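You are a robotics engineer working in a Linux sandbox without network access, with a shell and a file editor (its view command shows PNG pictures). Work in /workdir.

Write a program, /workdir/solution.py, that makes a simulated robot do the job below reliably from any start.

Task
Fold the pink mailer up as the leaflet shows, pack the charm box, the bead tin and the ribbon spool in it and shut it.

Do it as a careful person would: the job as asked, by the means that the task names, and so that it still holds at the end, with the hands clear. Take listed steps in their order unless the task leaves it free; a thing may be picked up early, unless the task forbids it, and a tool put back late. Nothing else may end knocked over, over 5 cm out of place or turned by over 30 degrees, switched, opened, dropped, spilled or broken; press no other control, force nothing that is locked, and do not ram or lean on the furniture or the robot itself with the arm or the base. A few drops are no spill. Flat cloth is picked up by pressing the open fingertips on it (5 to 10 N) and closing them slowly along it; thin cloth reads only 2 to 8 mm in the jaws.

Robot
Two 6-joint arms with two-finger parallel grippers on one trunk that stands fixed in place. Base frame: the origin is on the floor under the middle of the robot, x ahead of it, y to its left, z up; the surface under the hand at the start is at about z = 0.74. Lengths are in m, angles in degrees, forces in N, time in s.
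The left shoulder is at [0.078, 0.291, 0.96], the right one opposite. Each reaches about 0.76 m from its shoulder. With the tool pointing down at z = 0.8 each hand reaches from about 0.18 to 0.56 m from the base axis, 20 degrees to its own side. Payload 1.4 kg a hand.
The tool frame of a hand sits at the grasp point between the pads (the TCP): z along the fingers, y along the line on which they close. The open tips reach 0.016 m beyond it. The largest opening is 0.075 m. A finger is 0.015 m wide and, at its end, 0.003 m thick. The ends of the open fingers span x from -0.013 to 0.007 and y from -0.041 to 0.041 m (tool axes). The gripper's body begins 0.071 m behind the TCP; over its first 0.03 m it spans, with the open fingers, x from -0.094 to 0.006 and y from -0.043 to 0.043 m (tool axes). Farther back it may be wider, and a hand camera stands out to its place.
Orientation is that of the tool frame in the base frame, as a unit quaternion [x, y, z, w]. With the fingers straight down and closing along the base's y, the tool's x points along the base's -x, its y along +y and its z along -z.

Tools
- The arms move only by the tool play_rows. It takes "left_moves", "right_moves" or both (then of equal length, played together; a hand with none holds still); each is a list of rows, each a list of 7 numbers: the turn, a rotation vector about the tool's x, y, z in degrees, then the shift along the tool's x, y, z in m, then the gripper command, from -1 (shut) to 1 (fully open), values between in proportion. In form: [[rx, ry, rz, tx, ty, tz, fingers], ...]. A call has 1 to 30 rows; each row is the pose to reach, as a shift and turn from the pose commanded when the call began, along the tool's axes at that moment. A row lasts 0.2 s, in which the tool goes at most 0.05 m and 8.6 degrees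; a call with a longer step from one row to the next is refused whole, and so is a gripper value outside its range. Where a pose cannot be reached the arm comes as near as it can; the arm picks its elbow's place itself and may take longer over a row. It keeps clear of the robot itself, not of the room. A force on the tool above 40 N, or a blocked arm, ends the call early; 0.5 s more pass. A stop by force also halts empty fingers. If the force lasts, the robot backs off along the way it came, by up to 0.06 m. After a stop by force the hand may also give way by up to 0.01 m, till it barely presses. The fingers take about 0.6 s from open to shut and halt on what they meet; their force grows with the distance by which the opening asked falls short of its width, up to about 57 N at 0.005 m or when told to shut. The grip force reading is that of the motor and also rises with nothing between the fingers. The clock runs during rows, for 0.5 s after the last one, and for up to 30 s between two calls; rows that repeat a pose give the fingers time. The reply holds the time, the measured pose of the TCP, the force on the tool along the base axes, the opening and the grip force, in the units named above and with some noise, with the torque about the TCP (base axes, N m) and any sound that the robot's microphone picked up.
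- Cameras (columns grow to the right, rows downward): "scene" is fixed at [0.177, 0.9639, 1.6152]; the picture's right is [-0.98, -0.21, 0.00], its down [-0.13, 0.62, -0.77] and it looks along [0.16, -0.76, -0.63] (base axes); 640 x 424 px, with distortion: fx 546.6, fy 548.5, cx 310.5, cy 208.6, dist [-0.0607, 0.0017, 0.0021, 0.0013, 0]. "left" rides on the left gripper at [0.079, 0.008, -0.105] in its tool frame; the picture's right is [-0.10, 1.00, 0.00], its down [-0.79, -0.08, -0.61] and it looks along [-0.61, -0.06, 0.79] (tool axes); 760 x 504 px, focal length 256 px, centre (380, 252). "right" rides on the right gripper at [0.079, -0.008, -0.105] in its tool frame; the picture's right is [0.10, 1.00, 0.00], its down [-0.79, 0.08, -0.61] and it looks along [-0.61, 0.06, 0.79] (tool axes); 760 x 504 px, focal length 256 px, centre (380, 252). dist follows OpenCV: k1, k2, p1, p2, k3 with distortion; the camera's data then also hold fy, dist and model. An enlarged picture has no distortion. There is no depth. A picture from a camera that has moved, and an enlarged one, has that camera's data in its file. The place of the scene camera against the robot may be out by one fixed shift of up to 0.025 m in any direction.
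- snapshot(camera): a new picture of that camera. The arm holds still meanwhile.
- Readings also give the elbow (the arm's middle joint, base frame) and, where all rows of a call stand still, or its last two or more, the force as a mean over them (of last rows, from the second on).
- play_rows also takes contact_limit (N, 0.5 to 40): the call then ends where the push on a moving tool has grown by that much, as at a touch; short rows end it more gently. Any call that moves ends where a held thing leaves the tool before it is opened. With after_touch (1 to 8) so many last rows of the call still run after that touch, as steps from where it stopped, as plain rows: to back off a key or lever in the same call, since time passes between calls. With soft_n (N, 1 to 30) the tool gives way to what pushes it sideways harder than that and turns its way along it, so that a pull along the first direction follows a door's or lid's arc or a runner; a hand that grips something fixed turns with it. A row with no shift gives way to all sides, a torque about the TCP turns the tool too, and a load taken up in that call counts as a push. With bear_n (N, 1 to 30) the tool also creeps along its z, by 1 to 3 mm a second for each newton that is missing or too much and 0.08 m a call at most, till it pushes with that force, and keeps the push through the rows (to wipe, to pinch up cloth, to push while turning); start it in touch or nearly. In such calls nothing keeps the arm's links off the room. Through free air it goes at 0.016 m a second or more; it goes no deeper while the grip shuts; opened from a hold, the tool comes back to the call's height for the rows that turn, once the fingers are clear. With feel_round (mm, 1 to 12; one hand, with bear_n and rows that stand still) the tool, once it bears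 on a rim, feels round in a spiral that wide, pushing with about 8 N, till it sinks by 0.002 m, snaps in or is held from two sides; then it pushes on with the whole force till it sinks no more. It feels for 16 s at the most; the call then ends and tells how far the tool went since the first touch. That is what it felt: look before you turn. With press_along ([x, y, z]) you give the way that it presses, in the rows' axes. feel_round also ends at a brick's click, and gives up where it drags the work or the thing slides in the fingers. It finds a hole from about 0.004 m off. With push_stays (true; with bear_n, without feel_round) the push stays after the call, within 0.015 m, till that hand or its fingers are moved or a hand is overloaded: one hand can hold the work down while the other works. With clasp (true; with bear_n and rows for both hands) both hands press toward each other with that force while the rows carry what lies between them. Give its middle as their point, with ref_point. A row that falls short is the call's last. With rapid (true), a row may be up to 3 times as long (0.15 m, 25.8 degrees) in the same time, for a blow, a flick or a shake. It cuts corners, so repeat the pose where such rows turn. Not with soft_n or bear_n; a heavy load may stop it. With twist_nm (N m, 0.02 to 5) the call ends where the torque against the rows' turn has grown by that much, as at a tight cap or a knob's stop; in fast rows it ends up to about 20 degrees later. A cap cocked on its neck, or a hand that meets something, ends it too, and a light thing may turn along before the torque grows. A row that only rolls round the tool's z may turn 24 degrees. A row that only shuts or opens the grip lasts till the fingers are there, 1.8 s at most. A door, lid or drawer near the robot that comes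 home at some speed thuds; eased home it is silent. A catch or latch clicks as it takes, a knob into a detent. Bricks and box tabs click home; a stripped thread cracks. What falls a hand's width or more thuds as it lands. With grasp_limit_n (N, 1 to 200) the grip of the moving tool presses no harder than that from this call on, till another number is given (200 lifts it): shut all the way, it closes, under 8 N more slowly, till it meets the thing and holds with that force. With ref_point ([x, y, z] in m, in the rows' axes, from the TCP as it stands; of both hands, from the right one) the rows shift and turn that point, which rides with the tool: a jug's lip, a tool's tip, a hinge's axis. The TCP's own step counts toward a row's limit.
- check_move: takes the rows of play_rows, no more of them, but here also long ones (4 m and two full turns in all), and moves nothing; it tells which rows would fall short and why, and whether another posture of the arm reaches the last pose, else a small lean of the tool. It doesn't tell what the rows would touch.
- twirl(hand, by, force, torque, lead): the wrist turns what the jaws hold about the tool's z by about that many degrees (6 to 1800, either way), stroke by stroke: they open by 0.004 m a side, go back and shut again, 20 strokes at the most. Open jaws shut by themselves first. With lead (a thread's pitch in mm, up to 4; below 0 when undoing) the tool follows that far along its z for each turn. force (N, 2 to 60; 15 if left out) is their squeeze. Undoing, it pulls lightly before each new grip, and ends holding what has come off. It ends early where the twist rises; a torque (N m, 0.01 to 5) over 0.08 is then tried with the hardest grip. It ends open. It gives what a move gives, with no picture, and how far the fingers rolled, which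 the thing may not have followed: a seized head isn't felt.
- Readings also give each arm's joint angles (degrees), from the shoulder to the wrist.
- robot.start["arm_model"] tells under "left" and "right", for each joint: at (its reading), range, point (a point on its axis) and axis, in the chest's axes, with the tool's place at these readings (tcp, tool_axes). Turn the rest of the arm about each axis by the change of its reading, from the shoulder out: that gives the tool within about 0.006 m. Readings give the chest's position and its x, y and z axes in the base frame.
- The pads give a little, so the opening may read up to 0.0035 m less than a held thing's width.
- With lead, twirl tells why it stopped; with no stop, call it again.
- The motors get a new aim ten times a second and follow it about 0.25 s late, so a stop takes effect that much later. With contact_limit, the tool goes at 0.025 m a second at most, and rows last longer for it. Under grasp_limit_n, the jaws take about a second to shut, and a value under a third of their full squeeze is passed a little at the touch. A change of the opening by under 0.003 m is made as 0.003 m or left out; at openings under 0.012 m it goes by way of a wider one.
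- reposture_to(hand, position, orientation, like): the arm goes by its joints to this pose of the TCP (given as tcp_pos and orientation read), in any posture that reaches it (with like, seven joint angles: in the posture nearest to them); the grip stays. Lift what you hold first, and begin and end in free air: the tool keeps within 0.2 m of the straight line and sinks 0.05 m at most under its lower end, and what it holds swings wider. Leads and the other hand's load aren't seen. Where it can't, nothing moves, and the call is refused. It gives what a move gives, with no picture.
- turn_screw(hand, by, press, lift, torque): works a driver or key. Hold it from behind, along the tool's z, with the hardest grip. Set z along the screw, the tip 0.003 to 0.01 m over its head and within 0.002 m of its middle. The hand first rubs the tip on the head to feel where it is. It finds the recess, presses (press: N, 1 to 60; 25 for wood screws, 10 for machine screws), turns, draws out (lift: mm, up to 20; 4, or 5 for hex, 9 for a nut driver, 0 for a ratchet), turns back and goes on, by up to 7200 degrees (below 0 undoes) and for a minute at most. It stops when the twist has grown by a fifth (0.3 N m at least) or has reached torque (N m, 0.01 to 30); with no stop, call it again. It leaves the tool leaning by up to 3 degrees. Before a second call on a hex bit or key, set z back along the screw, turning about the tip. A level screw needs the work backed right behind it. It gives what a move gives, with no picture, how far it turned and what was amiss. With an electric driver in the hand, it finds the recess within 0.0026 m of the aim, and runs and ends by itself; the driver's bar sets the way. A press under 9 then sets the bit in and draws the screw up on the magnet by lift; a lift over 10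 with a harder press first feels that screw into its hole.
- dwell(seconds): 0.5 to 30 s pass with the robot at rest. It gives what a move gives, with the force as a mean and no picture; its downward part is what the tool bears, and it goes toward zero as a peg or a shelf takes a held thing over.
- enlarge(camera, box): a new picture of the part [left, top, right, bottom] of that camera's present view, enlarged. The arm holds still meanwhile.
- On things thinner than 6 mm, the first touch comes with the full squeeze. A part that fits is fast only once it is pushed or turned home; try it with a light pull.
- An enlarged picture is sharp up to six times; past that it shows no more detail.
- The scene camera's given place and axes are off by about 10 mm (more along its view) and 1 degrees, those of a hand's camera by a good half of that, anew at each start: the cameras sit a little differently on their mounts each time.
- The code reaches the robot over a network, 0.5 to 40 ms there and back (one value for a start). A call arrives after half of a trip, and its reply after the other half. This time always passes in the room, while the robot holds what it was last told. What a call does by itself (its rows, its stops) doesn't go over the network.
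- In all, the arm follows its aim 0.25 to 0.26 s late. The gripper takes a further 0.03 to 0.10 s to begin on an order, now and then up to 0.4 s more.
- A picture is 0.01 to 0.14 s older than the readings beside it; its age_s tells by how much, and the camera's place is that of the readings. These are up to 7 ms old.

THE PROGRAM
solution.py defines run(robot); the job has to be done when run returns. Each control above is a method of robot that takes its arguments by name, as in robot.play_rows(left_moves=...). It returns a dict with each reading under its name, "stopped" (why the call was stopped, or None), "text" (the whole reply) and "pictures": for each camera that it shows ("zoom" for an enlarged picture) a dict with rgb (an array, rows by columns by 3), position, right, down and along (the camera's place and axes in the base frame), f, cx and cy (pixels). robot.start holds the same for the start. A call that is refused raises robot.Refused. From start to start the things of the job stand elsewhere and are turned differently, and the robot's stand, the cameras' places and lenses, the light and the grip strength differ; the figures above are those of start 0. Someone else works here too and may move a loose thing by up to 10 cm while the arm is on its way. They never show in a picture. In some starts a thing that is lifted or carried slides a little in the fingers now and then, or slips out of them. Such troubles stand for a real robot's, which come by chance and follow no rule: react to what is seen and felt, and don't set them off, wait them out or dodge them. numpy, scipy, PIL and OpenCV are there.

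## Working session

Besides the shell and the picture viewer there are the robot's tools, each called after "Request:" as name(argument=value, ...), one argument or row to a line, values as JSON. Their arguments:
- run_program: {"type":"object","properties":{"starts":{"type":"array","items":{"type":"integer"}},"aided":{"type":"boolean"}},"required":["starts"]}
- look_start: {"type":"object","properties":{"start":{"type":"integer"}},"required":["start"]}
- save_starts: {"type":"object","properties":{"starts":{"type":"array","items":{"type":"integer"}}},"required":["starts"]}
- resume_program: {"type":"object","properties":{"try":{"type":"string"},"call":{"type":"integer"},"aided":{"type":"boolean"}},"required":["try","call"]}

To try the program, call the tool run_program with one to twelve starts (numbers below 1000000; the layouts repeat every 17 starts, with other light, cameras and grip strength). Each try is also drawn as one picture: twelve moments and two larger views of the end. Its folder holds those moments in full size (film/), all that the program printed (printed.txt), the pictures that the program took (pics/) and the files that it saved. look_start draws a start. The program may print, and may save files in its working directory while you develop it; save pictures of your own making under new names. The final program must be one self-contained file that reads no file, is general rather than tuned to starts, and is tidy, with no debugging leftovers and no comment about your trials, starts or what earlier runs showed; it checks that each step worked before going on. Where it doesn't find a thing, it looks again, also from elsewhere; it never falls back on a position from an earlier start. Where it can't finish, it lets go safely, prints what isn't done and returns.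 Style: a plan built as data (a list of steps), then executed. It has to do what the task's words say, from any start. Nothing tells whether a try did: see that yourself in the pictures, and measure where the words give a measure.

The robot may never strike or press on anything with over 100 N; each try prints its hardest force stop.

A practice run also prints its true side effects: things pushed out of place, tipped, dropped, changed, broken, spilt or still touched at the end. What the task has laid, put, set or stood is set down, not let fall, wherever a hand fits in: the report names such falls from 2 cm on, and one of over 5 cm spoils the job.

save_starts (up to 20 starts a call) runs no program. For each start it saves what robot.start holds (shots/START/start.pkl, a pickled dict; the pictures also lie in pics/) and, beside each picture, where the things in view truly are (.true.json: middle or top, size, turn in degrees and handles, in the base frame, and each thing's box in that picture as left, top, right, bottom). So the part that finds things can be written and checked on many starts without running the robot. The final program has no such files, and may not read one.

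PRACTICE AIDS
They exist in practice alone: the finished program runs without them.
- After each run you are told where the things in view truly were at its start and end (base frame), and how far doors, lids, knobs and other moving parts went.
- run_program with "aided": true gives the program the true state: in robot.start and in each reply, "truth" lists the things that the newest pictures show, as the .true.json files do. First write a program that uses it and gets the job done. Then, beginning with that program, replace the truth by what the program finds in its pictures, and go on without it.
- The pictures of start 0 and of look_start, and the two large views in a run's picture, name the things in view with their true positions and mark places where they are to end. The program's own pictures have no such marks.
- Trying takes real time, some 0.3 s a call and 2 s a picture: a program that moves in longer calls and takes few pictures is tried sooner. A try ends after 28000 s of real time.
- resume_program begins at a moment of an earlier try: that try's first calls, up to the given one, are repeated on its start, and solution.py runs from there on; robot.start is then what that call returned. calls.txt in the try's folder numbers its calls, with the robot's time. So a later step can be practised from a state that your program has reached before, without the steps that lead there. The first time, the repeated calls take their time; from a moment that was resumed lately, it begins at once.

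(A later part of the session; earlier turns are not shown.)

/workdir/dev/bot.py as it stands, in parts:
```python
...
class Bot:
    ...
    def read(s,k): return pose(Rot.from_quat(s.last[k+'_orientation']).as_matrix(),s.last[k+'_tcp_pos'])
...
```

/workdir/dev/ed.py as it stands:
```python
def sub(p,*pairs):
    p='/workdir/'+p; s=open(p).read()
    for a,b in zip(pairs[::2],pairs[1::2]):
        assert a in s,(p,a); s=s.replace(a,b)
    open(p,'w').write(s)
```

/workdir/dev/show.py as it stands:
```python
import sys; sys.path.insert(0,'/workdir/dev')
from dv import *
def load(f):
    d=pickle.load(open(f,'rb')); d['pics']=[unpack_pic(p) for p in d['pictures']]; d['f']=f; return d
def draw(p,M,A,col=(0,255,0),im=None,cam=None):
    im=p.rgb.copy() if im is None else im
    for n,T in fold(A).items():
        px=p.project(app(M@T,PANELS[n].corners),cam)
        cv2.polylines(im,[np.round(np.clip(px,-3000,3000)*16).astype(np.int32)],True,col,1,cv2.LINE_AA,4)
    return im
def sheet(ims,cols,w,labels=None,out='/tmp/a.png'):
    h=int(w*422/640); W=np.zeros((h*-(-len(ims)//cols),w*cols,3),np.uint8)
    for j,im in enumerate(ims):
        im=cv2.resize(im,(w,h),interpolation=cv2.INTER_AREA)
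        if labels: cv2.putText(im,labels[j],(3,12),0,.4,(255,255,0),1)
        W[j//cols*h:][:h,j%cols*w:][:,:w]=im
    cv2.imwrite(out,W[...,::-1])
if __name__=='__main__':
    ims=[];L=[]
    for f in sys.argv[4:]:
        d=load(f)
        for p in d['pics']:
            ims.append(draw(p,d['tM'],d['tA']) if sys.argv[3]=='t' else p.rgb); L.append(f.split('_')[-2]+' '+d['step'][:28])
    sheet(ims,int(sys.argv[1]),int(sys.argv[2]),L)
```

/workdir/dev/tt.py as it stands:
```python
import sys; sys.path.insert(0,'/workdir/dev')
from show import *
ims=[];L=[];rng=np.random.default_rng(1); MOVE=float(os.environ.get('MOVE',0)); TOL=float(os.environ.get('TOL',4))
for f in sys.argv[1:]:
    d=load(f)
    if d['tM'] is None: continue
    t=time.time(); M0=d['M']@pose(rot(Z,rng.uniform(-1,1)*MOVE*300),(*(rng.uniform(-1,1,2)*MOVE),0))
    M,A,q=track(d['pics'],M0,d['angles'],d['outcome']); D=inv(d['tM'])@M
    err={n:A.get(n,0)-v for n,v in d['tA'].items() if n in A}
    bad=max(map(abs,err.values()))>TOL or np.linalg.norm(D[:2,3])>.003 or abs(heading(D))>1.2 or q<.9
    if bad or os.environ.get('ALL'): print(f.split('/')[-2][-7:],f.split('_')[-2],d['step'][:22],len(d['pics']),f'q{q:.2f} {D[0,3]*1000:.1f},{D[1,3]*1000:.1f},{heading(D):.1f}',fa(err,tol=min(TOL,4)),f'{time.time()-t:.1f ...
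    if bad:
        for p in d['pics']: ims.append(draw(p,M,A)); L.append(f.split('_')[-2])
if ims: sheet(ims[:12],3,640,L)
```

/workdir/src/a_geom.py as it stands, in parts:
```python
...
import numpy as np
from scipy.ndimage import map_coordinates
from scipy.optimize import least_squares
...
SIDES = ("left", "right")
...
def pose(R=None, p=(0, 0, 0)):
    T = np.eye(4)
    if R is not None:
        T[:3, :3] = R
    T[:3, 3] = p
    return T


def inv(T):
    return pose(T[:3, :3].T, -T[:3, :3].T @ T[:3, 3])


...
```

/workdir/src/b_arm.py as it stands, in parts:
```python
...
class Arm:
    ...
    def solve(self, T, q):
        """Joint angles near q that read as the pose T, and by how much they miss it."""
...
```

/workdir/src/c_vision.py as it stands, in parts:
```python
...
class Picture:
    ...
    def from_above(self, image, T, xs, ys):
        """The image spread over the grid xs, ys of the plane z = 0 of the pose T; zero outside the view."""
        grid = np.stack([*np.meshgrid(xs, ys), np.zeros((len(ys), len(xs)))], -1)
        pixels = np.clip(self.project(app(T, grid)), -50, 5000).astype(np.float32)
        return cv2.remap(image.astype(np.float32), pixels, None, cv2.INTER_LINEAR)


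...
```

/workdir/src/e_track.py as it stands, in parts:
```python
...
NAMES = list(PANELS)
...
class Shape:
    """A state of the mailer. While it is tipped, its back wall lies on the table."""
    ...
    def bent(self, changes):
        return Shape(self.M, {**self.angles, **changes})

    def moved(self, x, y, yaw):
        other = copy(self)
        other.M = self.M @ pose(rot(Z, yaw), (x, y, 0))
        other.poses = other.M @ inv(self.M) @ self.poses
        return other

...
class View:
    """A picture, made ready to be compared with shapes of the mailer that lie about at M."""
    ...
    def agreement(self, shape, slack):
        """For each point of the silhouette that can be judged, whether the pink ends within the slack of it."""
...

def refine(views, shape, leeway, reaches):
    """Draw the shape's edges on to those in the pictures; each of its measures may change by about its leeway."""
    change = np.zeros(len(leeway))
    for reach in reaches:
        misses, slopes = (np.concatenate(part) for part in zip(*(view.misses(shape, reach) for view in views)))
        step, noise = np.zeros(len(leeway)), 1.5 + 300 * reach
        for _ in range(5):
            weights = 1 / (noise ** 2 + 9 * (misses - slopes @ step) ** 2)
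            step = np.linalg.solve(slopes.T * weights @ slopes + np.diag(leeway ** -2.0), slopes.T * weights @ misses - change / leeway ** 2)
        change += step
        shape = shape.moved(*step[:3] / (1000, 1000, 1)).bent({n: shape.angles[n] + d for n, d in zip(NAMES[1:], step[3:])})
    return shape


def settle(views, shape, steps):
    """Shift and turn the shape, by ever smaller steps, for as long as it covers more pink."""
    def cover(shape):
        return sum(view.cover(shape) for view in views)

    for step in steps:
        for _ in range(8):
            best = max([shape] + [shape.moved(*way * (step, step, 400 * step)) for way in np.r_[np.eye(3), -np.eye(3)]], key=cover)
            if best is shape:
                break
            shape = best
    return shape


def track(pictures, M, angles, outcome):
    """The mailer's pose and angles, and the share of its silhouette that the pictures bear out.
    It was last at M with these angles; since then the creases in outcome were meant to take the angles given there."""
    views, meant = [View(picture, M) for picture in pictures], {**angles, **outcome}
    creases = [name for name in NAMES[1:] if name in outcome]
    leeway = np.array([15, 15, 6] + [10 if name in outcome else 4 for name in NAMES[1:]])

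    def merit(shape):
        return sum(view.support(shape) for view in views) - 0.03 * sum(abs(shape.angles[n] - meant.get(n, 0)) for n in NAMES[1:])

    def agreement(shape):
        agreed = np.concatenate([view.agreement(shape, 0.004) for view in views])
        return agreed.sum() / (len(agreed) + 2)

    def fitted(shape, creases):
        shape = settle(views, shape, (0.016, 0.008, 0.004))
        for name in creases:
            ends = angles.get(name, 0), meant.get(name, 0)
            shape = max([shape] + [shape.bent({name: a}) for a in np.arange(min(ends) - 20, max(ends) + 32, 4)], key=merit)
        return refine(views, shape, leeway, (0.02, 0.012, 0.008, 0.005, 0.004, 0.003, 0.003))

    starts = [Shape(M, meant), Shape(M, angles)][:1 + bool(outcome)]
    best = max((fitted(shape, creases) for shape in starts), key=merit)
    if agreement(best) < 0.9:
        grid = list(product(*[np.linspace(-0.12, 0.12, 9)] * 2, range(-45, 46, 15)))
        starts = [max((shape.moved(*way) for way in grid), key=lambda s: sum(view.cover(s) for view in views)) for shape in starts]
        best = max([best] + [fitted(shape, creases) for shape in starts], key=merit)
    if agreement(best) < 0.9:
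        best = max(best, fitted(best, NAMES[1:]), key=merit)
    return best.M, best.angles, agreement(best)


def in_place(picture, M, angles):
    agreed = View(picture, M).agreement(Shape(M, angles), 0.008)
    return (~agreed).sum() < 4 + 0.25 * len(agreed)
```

View /tmp/a.png

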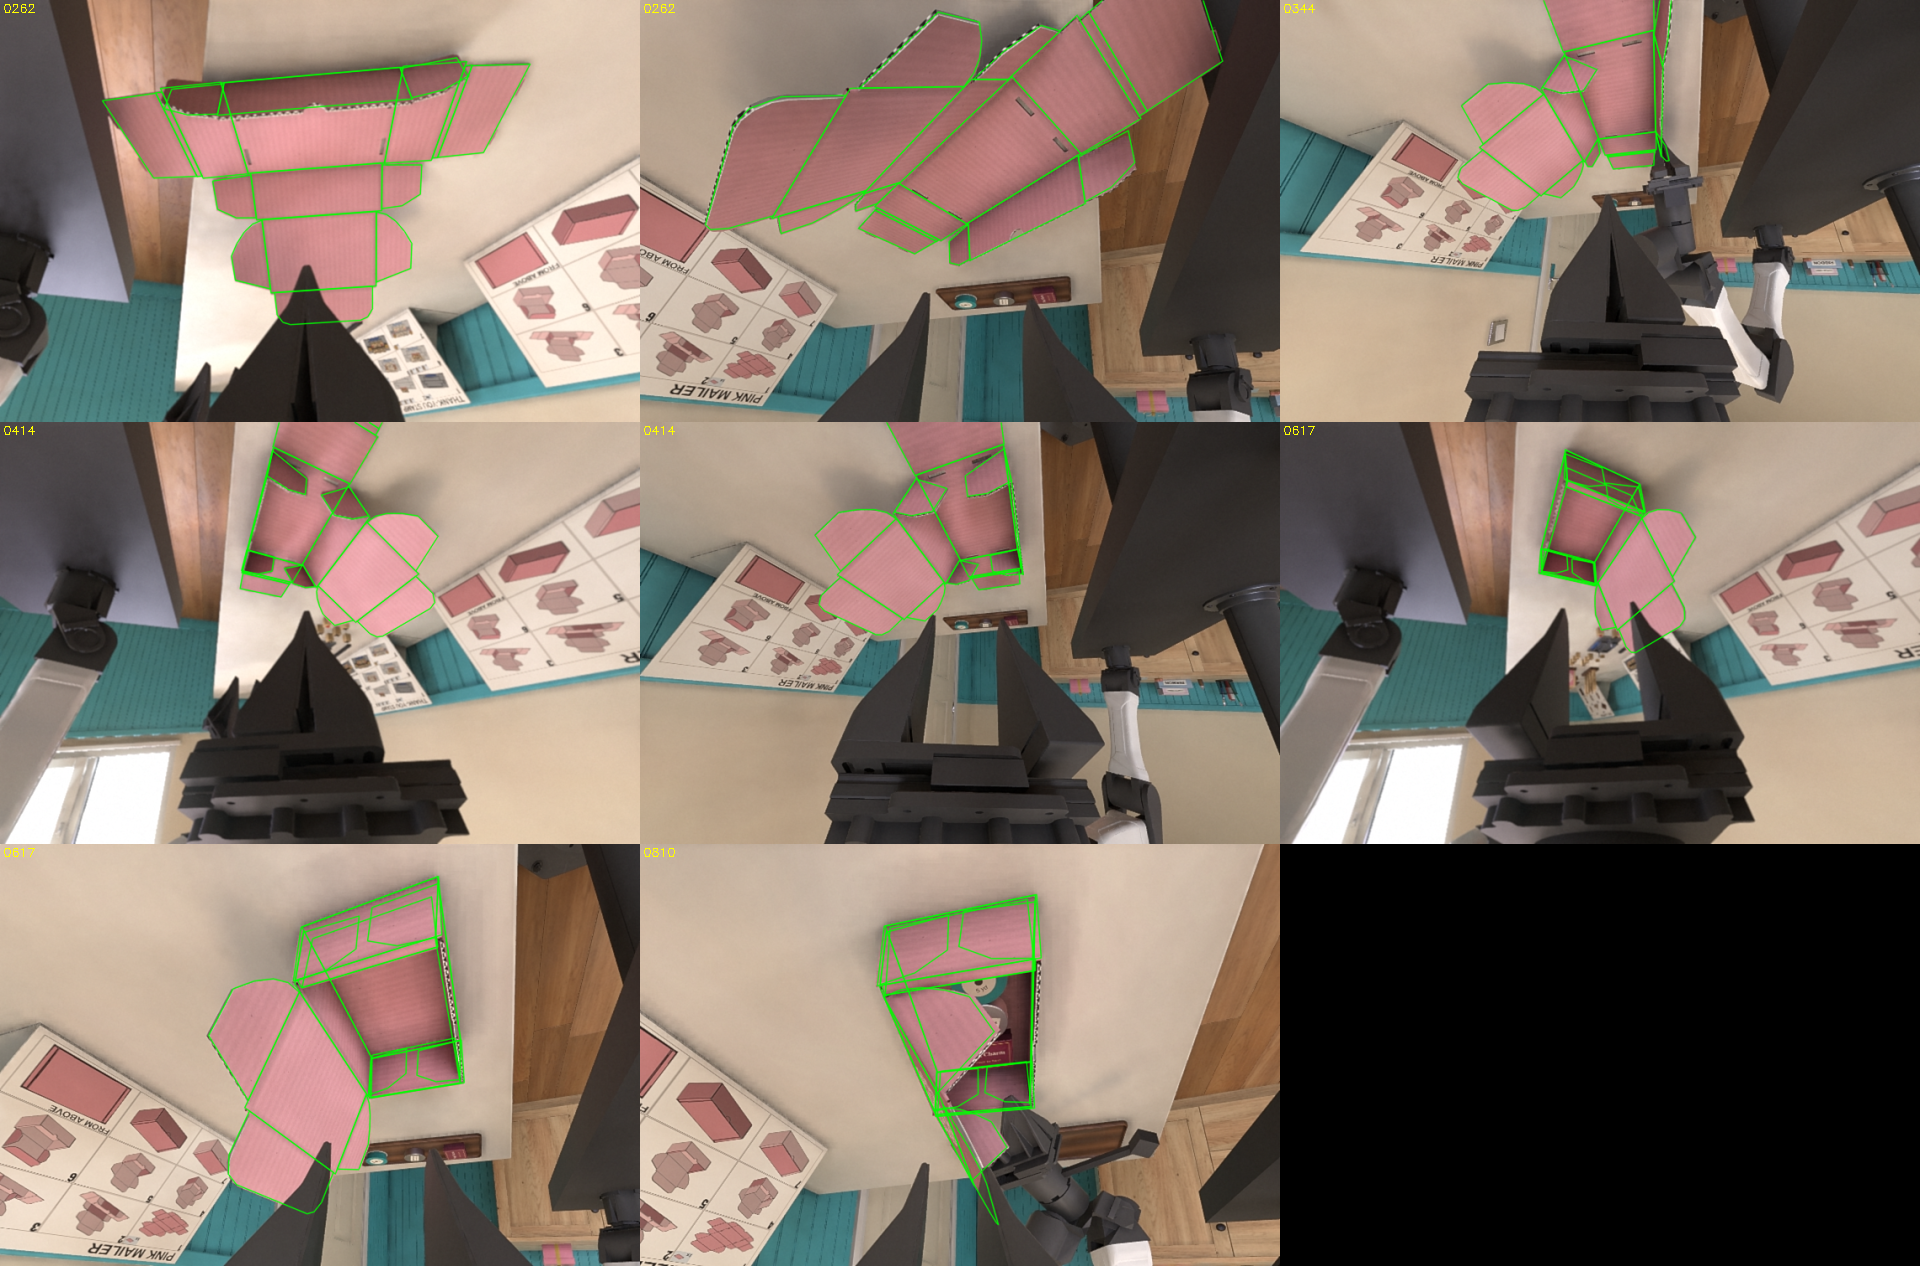

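```bash
cd /workdir; export OMP_NUM_THREADS=1; python3 - <<'E'
import sys; sys.path.insert(0,'/workdir/dev')
from ed import sub
s=open('src/e_track.py').read()
a=s.index('def refine'); b=s.index('def settle')
s=s[:a]+'''def refine(views, shape, leeway, reaches):
    """Draw the shape's edges on to those in the pictures. Each of its measures may change by about its leeway,
    and each camera may see it a little off."""
    count, leeway = len(leeway), np.r_[leeway, np.tile((1.5, 1.5, 0.3), len(views))]
    change = np.zeros(len(leeway))
    for reach in reaches:
        parts = [view.misses(shape.moved(*off / (1000, 1000, 1)), reach) for view, off in zip(views, change[count:].reshape(-1, 3))]
        misses, slopes = (np.concatenate(part) for part in zip(*parts))
        slopes = np.c_[slopes, block_diag(*(own[:, :3] for _, own in parts))]
        step, noise = np.zeros(len(leeway)), 1.5 + 300 * reach
        for _ in range(5):
            weighted = slopes.T / (noise ** 2 + 9 * (misses - slopes @ step) ** 2)
            step = np.linalg.solve(weighted @ slopes + np.diag(leeway ** -2.0), weighted @ misses - change / leeway ** 2)
        change += step
        shape = shape.moved(*step[:3] / (1000, 1000, 1)).bent({n: shape.angles[n] + d for n, d in zip(NAMES[1:], step[3:])})
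    return shape


'''+s[b:]
open('src/e_track.py','w').write(s)
sub('src/a_geom.py','from scipy.ndimage','from scipy.linalg import block_diag\nfrom scipy.ndimage')
sub('src/e_track.py','def track(pictures, M, angles, outcome):','def track(pictures, M, angles, outcome, locked):',
'''    It was last at M with these angles; since then the creases in outcome were meant to take the angles given there."""''',
'''    It was last at M with these angles; since then the creases in outcome were meant to take the angles given there.
    Locked creases stay as they are."""''',
'''    creases = [name for name in NAMES[1:] if name in outcome]
    leeway = np.array([15, 15, 6] + [10 if name in outcome else 4 for name in NAMES[1:]])
''','''    free = [name for name in NAMES[1:] if name not in locked]
    creases = [name for name in free if name in outcome]
    leeway = np.array([15, 15, 6] + [10 if name in creases else 4 if name in free else 0.01 for name in NAMES[1:]])
''','view.agreement(shape, 0.004)','view.agreement(shape, 0.006)','< 0.9:\n        grid','< 0.8:\n        grid','''< 0.9:
        best = max(best, fitted(best, NAMES[1:])''','''< 0.85:
        best = max(best, fitted(best, free)''')
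sub('dev/tt.py',"d['outcome']); D","d['outcome'],[n for n in NAMES for s in SIDES if n.startswith(s) and 'wing' not in n and d['angles'].get(s+' outer wall',0)>80]); E.append([*(inv(d['tM'])@M)[:2,3]*1000,*(A[n]-d['tA'].get(n,0) for n in ('front wall','back wall','lid')),q]); D","ims=[];L=[];","ims=[];L=[];E=[];","q<.9","q<.85","if ims:","print('mean',np.round(np.mean(E,0),2),'sd',np.round(np.std(E,0),2))\nif ims:")
E
TOL=6 python3 dev/tt.py runs/083_start8/data_*_box.pkl runs/078_start3/data_*_box.pkl > /tmp/o1 & TOL=6 python3 dev/tt.py runs/08[0-2]_start3/data_*_box.pkl runs/083_start14/data_*_box.pkl runs/083_start4/data_*box.pkl; wait; cat /tmp/o1
```

```text
_start3 0736 fold the lid's wings i 1 q0.97 0.8,3.2,-0.3  0.0s
_start3 0757 fold the lid's wings i 2 q0.93 -0.3,0.5,0.0 LLW=-48 1.1s
_start3 0769 tuck the flap in 1 q0.89 0.5,3.7,0.4 LWT=-5 0.0s
_start3 0736 fold the lid's wings i 1 q0.97 0.7,3.4,0.1  0.0s
_start3 0769 tuck the flap in 1 q0.87 -0.9,3.3,0.7  0.0s
_start3 0837 tuck the flap in 2 q0.92 -0.3,1.2,0.3 LIW=12 LWT=-13 LLW=33 0.8s
_start3 0769 tuck the flap in 1 q0.88 -0.3,3.3,-0.0  0.0s
_start3 0832 tuck the flap in 2 q0.98 -0.1,1.3,0.4 LIW=10 LWT=-9 RLW=-5 LLW=-4 TF=8 0.8s
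_start3 0853 press the lid home 2 q0.96 -0.2,1.4,0.4 TF=-10 0.5s
start14 0260 fold the back wall up 2 q0.92 -0.0,-1.7,-0.1 TF=6 0.5s
start14 0342 fold the left ears in 1 q0.97 -3.7,1.3,-0.0  0.0s
start14 0354 fold the left ears in 1 q0.99 -2.4,2.0,-0.0 FW=4 0.0s
start14 0385 stand both walls uprig 1 q0.99 -3.1,0.5,-0.1  0.0s
start14 0493 roll the right side wa 2 q0.99 -0.1,1.0,0.0 FW=4 RBE=10 RIW=-6 RWT=17 RFE=9 1.7s
start14 0505 roll the left side wal 1 q0.99 -3.0,1.4,-0.0  0.0s
start14 0576 roll the left side wal 2 q0.84 -1.9,1.2,-0.2 LBE=13 FW=4 LWT=-9 2.7s
start14 0633 pack the charm box 2 q0.96 -3.2,1.4,0.3  0.1s
start14 0690 pack the bead tin 2 q0.96 -3.0,1.4,0.3  0.1s
start14 0724 pack the ribbon spool 2 q0.96 -3.4,1.7,0.4  0.1s
start14 0747 fold the lid's wings i 2 q0.97 -1.0,1.1,0.4 RIW=28 0.1s
start14 0792 tuck the flap in 1 q0.87 1.1,2.9,-0.3 LWT=-4 0.0s
start14 0850 tuck the flap in 2 q0.98 -1.0,1.0,0.0 LWT=-10 LIW=10 LLW=-6 RLW=-19 RIW=-14 RWT=-7 TF=-10 0.8s
start14 0871 press the lid home 2 q0.98 -1.5,-0.1,-0.1 TF=-10 0.5s
start14 0892 press the lid home 2 q0.98 -1.6,-0.0,-0.1 TF=-10 0.5s
mean [-0.85 0.93 1.51 -0.32 0.32 0.95] sd [1.26 1.24 1.55 0.91 0.91 0.04]
_start8 0262 fold the front wall up 2 q0.97 0.4,-3.0,0.2 RFE=8 0.6s
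_start8 0528 roll the right side wa 2 q0.99 -0.5,0.2,0.1 RFE=7 RIW=7 RBE=9 1.7s
_start8 0540 roll the left side wal 1 q0.98 0.2,-3.1,0.2  0.0s
_start8 0617 roll the left side wal 2 q0.88 -2.2,0.4,-0.1 FW=5 LWT=-21 LIW=11 LBE=12 1.8s
_start8 0640 bring the box to the t 2 q0.98 -3.0,-1.3,0.0  0.1s
_start8 0765 fold the lid's wings i 2 q0.98 -3.1,-0.3,0.0  0.1s
_start8 0777 fold the lid's wings i 1 q0.98 -3.3,1.5,-0.1  0.0s
_start8 0798 fold the lid's wings i 2 q0.91 -1.8,-1.3,-0.2 LLW=7 1.1s
_start8 0868 tuck the flap in 2 q0.98 -2.3,-0.1,0.1 LWT=-8 LIW=9 RLW=-5 LLW=-5 TF=-4 0.8s
_start3 0217 fold the front wall up 2 q0.96 0.4,-0.4,-0.0 LFE=6 RFE=6 0.6s
_start3 0489 roll the right side wa 2 q0.99 0.8,0.0,-0.1 RFE=8 RBE=10 RIW=4 RWT=5 1.7s
_start3 0576 roll the left side wal 2 q0.86 -0.2,0.6,-0.1 FW=4 LFE=9 LIW=-4 LBE=13 1.7s
_start3 0631 pack the charm box 2 q0.84 -0.7,1.1,-0.0  0.5s
mean [-0.92 -0.3 1.41 -0.37 0.49 0.95] sd [1.25 1.03 1.84 0.88 1.09 0.04]
```

```bash
cd /workdir; export OMP_NUM_THREADS=1; python3 dev/tt.py runs/080_start3/data_0757_box.pkl runs/083_start14/data_0{850,576}_box.pkl
```

```text
_start3 0757 fold the lid's wings i 2 q0.93 -0.3,0.5,0.0 LLW=-48 1.0s
start14 0850 tuck the flap in 2 q0.98 -1.0,1.0,0.0 LWT=-10 LIW=10 LLW=-6 RLW=-19 RIW=-14 RWT=-7 TF=-10 0.7s
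start14 0576 roll the left side wal 2 q0.84 -1.9,1.2,-0.2 LBE=13 FW=4 LWT=-9 2.7s
mean [-1.07 0.88 2.25 -0.06 0.18 0.92] sd [0.64 0.27 1.56 1.55 0.94 0.06]
```

View /tmp/a.png

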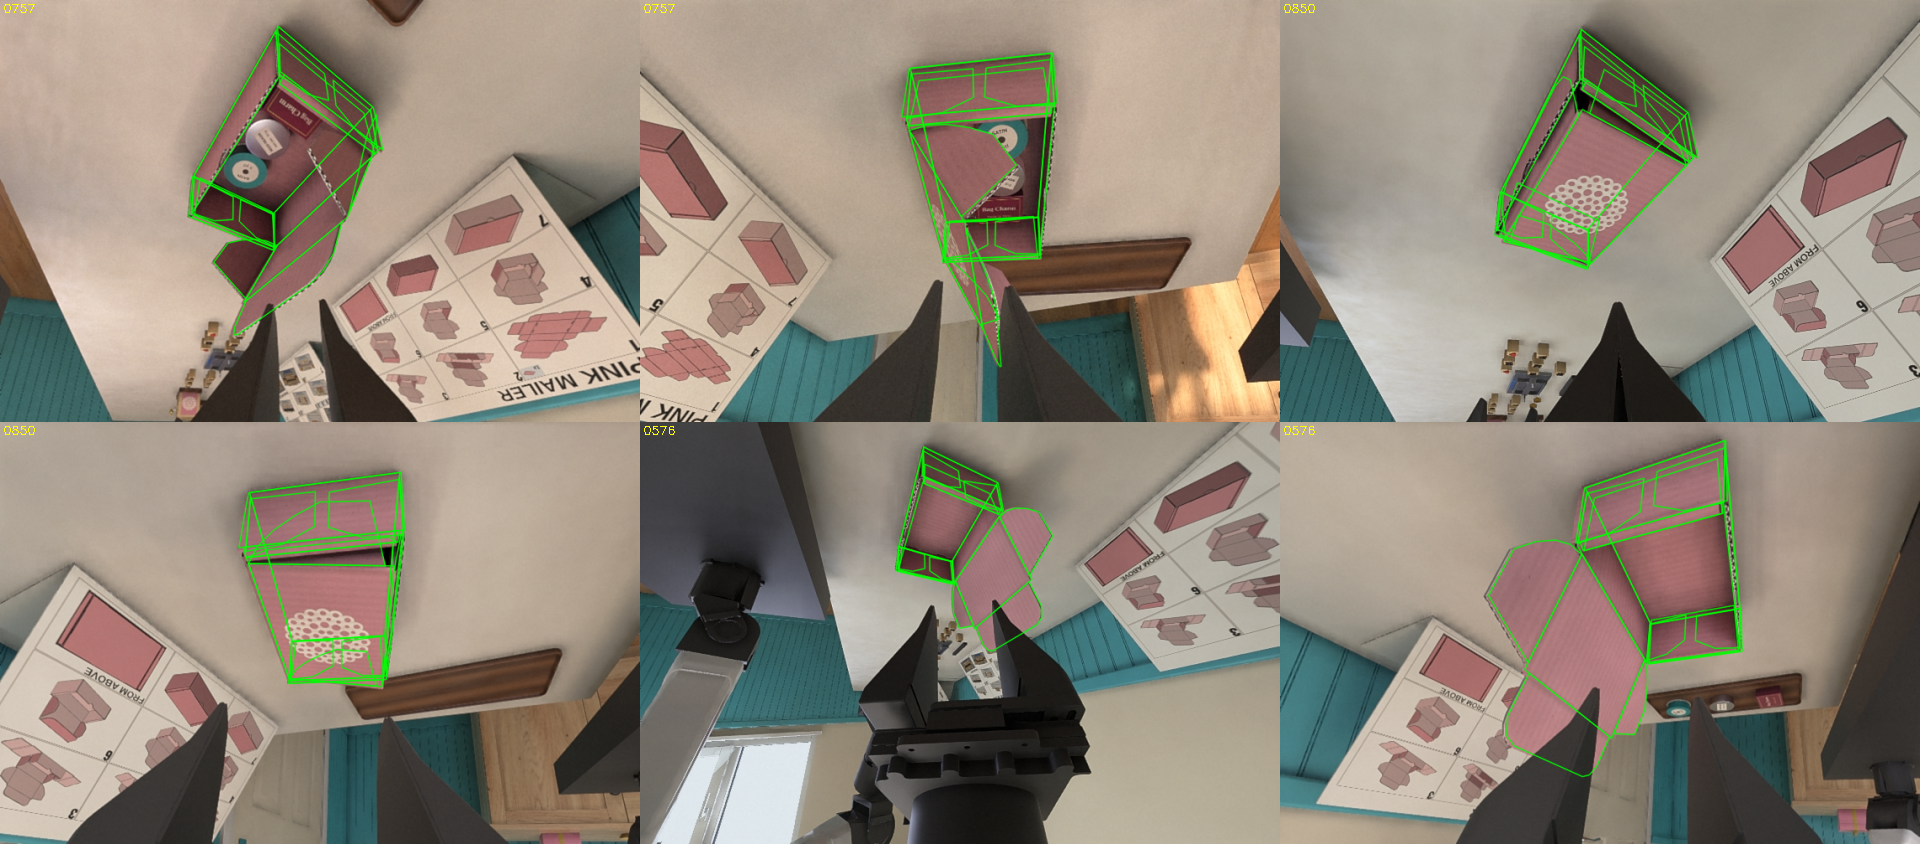

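```bash
cd /workdir; export OMP_NUM_THREADS=1; sed -i 's/- 0.03 \* sum(abs/- 0.1 * sum(abs/' src/e_track.py; cat > /tmp/g.py <<'E'
import sys; sys.path.insert(0,'/workdir/dev')
from show import *
rng=np.random.default_rng(0); ims=[];L=[]
for f in sorted(glob.glob('runs/083_start[81]*/data_*_glance.pkl')):
    d=load(f); p=d['pics'][0]; o=[]
    for mv in (0,.012,.03,.06):
        r=[]
        for k in range(4):
            M=d['tM']@pose(None,(mv*cos(90*k+30),mv*sin(90*k+30),0)); a=View(p,M).agreement(Shape(M,d['tA']),.008); r.append(in_place(p,M,d['tA']))
            if mv==0: o.append(f'{(~a).sum()}/{len(a)}'); break
        o.append(''.join('.X'[not x] for x in r))
    print(f[9:16],f.split('_')[-2],d['step'][:20],*o)
E
python3 /tmp/g.py > /tmp/o1 & MOVE=0.08 TOL=15 python3 dev/tt.py runs/083_start8/data_*_box.pkl runs/080_start3/data_0757_box.pkl | cut -c1-120; wait; cat /tmp/o1
```

```text
_start8 0262 fold the front wall up 2 q0.96 0.4,-3.0,0.2 RFE=8 0.7s
_start8 0540 roll the left side wal 1 q0.98 0.2,-3.1,0.2  0.0s
_start8 0617 roll the left side wal 2 q0.88 -2.2,0.3,-0.0 FW=5 LWT=-20 LIW=10 1.8s
_start8 0765 fold the lid's wings i 2 q0.98 -3.2,-0.3,0.0  0.1s
_start8 0777 fold the lid's wings i 1 q0.98 -3.3,1.7,-0.1  0.1s
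mean [-1.52 -0.51 1.21 -0.14 0.19 0.96] sd [1.15 1.16 1.78 0.86 1.07 0.04]
start14 0109 slide the blank betw 2/87 . XXX. XXXX XXXX
start14 0128 slide the blank betw 3/88 . XXX. XXXX XXXX
start14 0143 pry the front of the 2/131 . .XX. XXXX XXXX
start14 0174 start the back creas 2/96 . ..X. XXXX XXXX
start14 0200 fold the front wall  2/96 . XXXX XXXX XXXX
start14 0224 fold the back wall u 4/93 . .XXX XXXX XXXX
start14 0263 turn the mailer squa 2/73 . X.XX XXXX XXXX
start14 0282 fold the right ears  11/127 . X.X. XXXX XXXX
start14 0329 fold the left ears i 10/141 . X..X XXXX XXXX
start14 0376 stand both walls upr 3/124 . X.XX XXXX XXXX
start14 0411 roll the right side  2/79 . XXX. XXXX XXXX
start14 0496 roll the left side w 3/211 . XXXX XXXX XXXX
start14 0579 bring the box to the 10/217 . XXXX XXXX XXXX
start14 0727 fold the lid's wings 6/176 . XXXX XXXX XXXX
start14 0750 fold the lid's wings 5/137 . XXXX XXXX XXXX
start14 0783 tuck the flap in 18/152 . X.XX XXXX XXXX
start14 0853 press the lid home 2/211 . XXXX XXXX XXXX
start14 0874 press the lid home 2/210 . XXXX XXXX XXXX
start8/ 0109 slide the blank betw 1/115 . XX.. XXXX XXXX
start8/ 0124 slide the blank betw 1/70 . .X.. XXXX XXXX
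start8/ 0139 slide the blank betw 0/86 . .X.. XXXX XXXX
start8/ 0154 slide the blank betw 2/86 . XXX. XXXX XXXX
start8/ 0169 slide the blank betw 4/89 . .XX. XXXX XXXX
start8/ 0184 pry the front of the 2/143 . .XX. XXXX XXXX
start8/ 0215 start the back creas 1/116 . X.X. XXXX XXXX
start8/ 0241 fold the front wall  0/114 . X... XXXX XXXX
start8/ 0265 fold the back wall u 15/81 . X..X XXXX XXXX
start8/ 0304 turn the mailer squa 7/63 . X.XX XXXX XXXX
start8/ 0323 fold the right ears  7/113 . X.XX XXXX XXXX
start8/ 0370 fold the left ears i 7/156 . XXXX XXXX XXXX
start8/ 0417 stand both walls upr 0/142 . X.XX XXXX XXXX
start8/ 0452 roll the right side  1/131 . XXX. XXXX XXXX
start8/ 0531 roll the left side w 2/193 . XXXX XXXX XXXX
start8/ 0620 bring the box to the 4/218 . XXXX XXXX XXXX
start8/ 0745 fold the lid's wings 6/219 . XXXX XXXX XXXX
start8/ 0768 fold the lid's wings 3/162 . XXXX XXXX XXXX
start8/ 0801 tuck the flap in 12/163 . X.XX XXXX XXXX
```

```bash
cd /workdir/runs; export OMP_NUM_THREADS=1; python3 ../dev/show.py 4 480 n 083_start8/data_0{643,646,670,680,704,714,738}_item.pkl 083_start14/data_0{602,605,629,639,686,696,720}_item.pkl 078_start3/data_0{602,605,627,637,669,691}_item.pkl
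```

```text
(no output)
```

View /tmp/a.png

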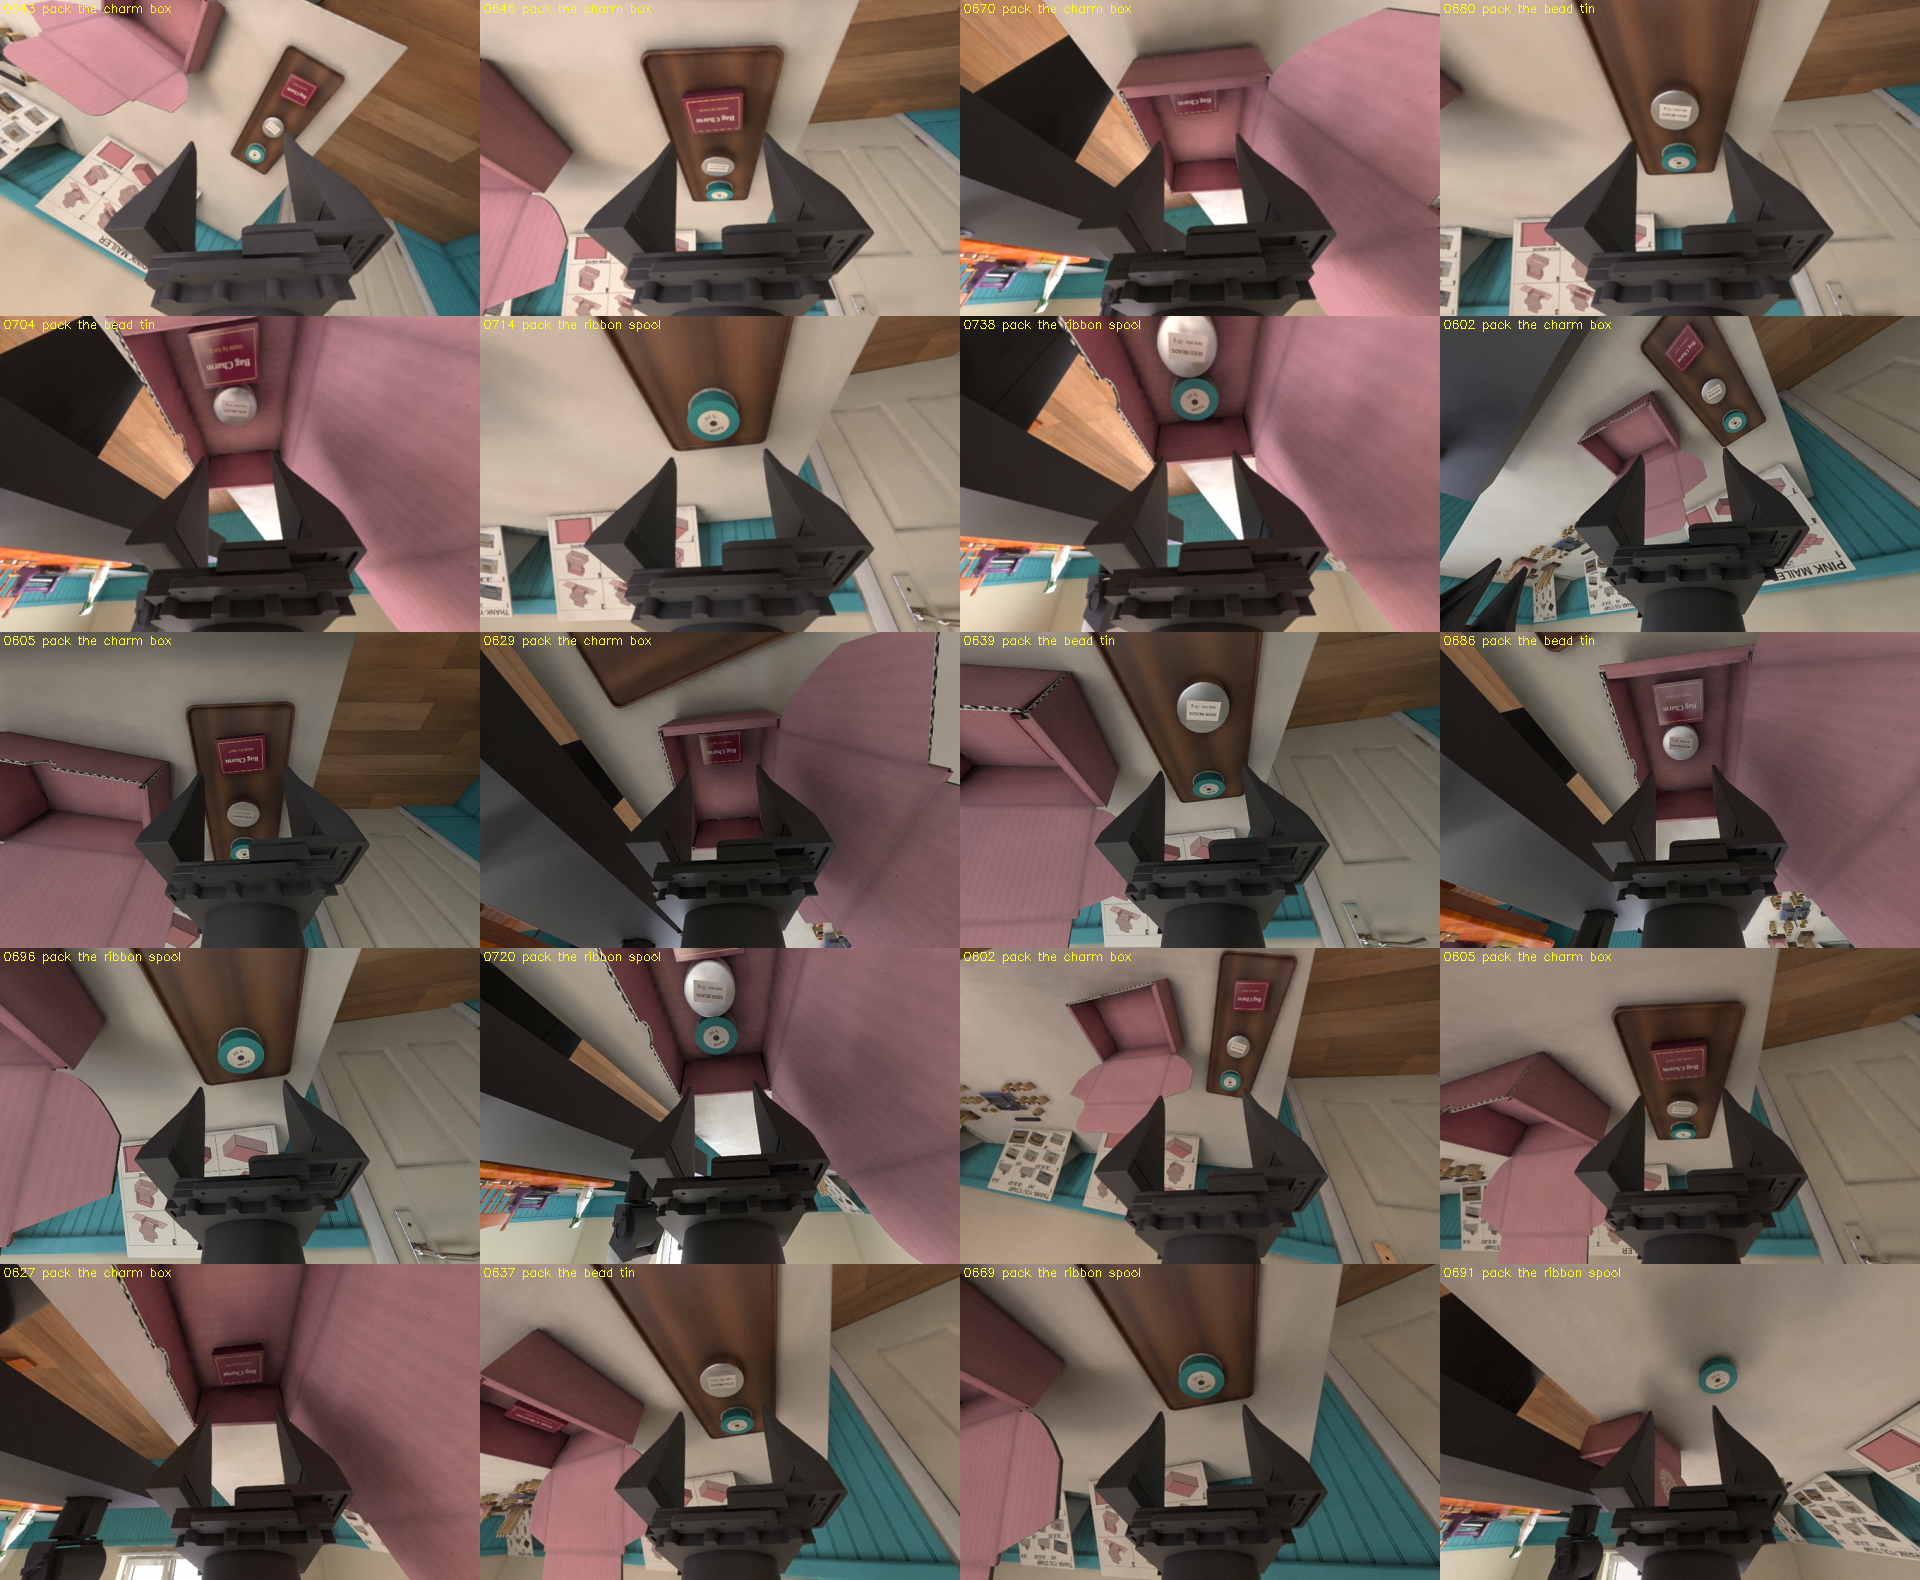

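```bash
cd /workdir; export OMP_NUM_THREADS=1; cat > /tmp/i.py <<'E'
import sys; sys.path.insert(0,'/workdir/dev')
from show import *
rows={n:[] for n in ITEMS}; S={n:[] for n in ITEMS}
xs=np.arange(-.045,.045,.001)
for f in sorted(glob.glob('runs/0[78]*/data_*_item.pkl')+glob.glob('runs/0[78]*/data_*_tray.pkl')):
    d=load(f); p=d['pics'][0]
    for n in ([d['name']] if 'name' in d else ITEMS):
        t=d['T'].get(n)
        if not t: continue
        I=d['off']@pose(rot(Z,t['yaw']+90),np.array(t['centre'])+.0085*Z)
        rows[n].append(p.from_above(p.rgb,I,xs,xs).astype(np.uint8)); s=p.from_above(p.shade,I,xs,xs)
        r=np.hypot(*np.meshgrid(xs,xs)); m=(r>.016)&(r<.021); v=s[m]; S[n].append(np.median(np.c_[v[:,0]-v[:,1],v[:,2]-v[:,1],v[:,1]],0))
ims=sum((r[:21]+[np.zeros((90,90,3),np.uint8)]*(21-len(r[:21])) for r in rows.values()),[])
cv2.imwrite('/tmp/a.png',np.vstack([np.hstack(ims[i:i+21]) for i in range(0,63,21)])[...,::-1])
for n in S: print(n); print(np.round(np.array(S[n][:21]).T,2))
E
python3 /tmp/i.py; cat shots/3/pics/000_left.true.json | head -c 900
```

```text
charm box
[[0.27 0.68 0.53 0.57 0.71 0.55 0.34 0.21 0.54 0.9 0.92 0.63 0.42 0.68 0.57 0.33]
 [0.16 0.28 0.1 0.2 0.28 0.12 0.08 0.1 0.21 0.38 0.35 0.2 0.1 0.22 0.18 0.13]
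 [-0.51 -1.14 -1.03 -1.43 -1.16 -1.06 -0.94 -0.38 -1 -1.3 -1.77 -1.02 -0.77 -1.11 -1.09 -0.88]]
bead tin
[[-0.03 -0.02 -0.01 0.01 -0.02 -0.01 0.03 -0.02 -0.01 0.01 -0.01 -0.02 -0.01 -0.02 -0.03 -0 -0 -0.01 -0.02 0.07]
 [0.04 0.02 -0.03 0.06 0.02 -0.01 0.06 0.03 0.01 -0 -0 0 0.04 0.02 0.07 -0 -0.01 -0 -0 0.03]
 [-0.06 -0.22 -0.16 -0.34 -0.21 -0.15 -0.4 -0.1 -0.24 -0.32 -0.14 -0.14 -0.23 -0.16 -0.09 -0.16 -0.28 -0.22 -0.23 -0.42]]
ribbon spool
[[-0.63 -0.67 -0.84 -0.73 -0.65 -0.85 -0.67 -0.73 -0.74 -0.86 -0.73 -0.59 -0.68 -0.57 -0.85 -0.59]
 [0.06 0.04 0.04 0.04 0.05 0.04 0.06 0.05 0.05 0.04 0.07 0.03 0.05 0.04 0.04 0.06]
 [-0.27 -0.31 -0.4 -0.44 -0.3 -0.32 -0.84 -0.29 -0.43 -0.29 -0.68 -0.27 -0.34 -0.27 -0.39 -0.75]]
{"time_s": 0.0, "things": [{"name": "pink mailer", "centre": [0.344, -0.135, 0.741], "size": [0.186, 0.118, 0.003], "yaw": -83.0, "tilt": 0, "foot_top_z": [0.74, 0.743], "box": [6, 100, 215, 229]}, {"name": "charm box", "centre": [0.335, 0.172, 0.752], "size": [0.056, 0.044, 0.017], "yaw": -99.0, "tilt": 0, "foot_top_z": [0.744, 0.761], "box": [334, 115, 386, 161]}, {"name": "pink mailer inside", "top": [0.348, -0.134, 0.743], "size": [0.142, 0.091], "yaw": -83.0}, {"name": "bead tin", "centre": [0.422, 0.152, 0.752], "size": [0.048, 0.048, 0.017], "yaw": -113.0, "tilt": 0, "foot_top_z": [0.744, 0.761], "box": [337, 190, 373, 227]}, {"name": "ribbon spool", "centre": [0.51, 0.132, 0.752], "size": [0.05, 0.05, 0.017], "yaw": -88.0, "tilt": 0, "foot_top_z": [0.744, 0.761], "box": [336, 244, 368, 275]}, {"name": "pink mailer front wall", "centre": [0.255, -0.146, 0.741], "moves": "turns", "
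```

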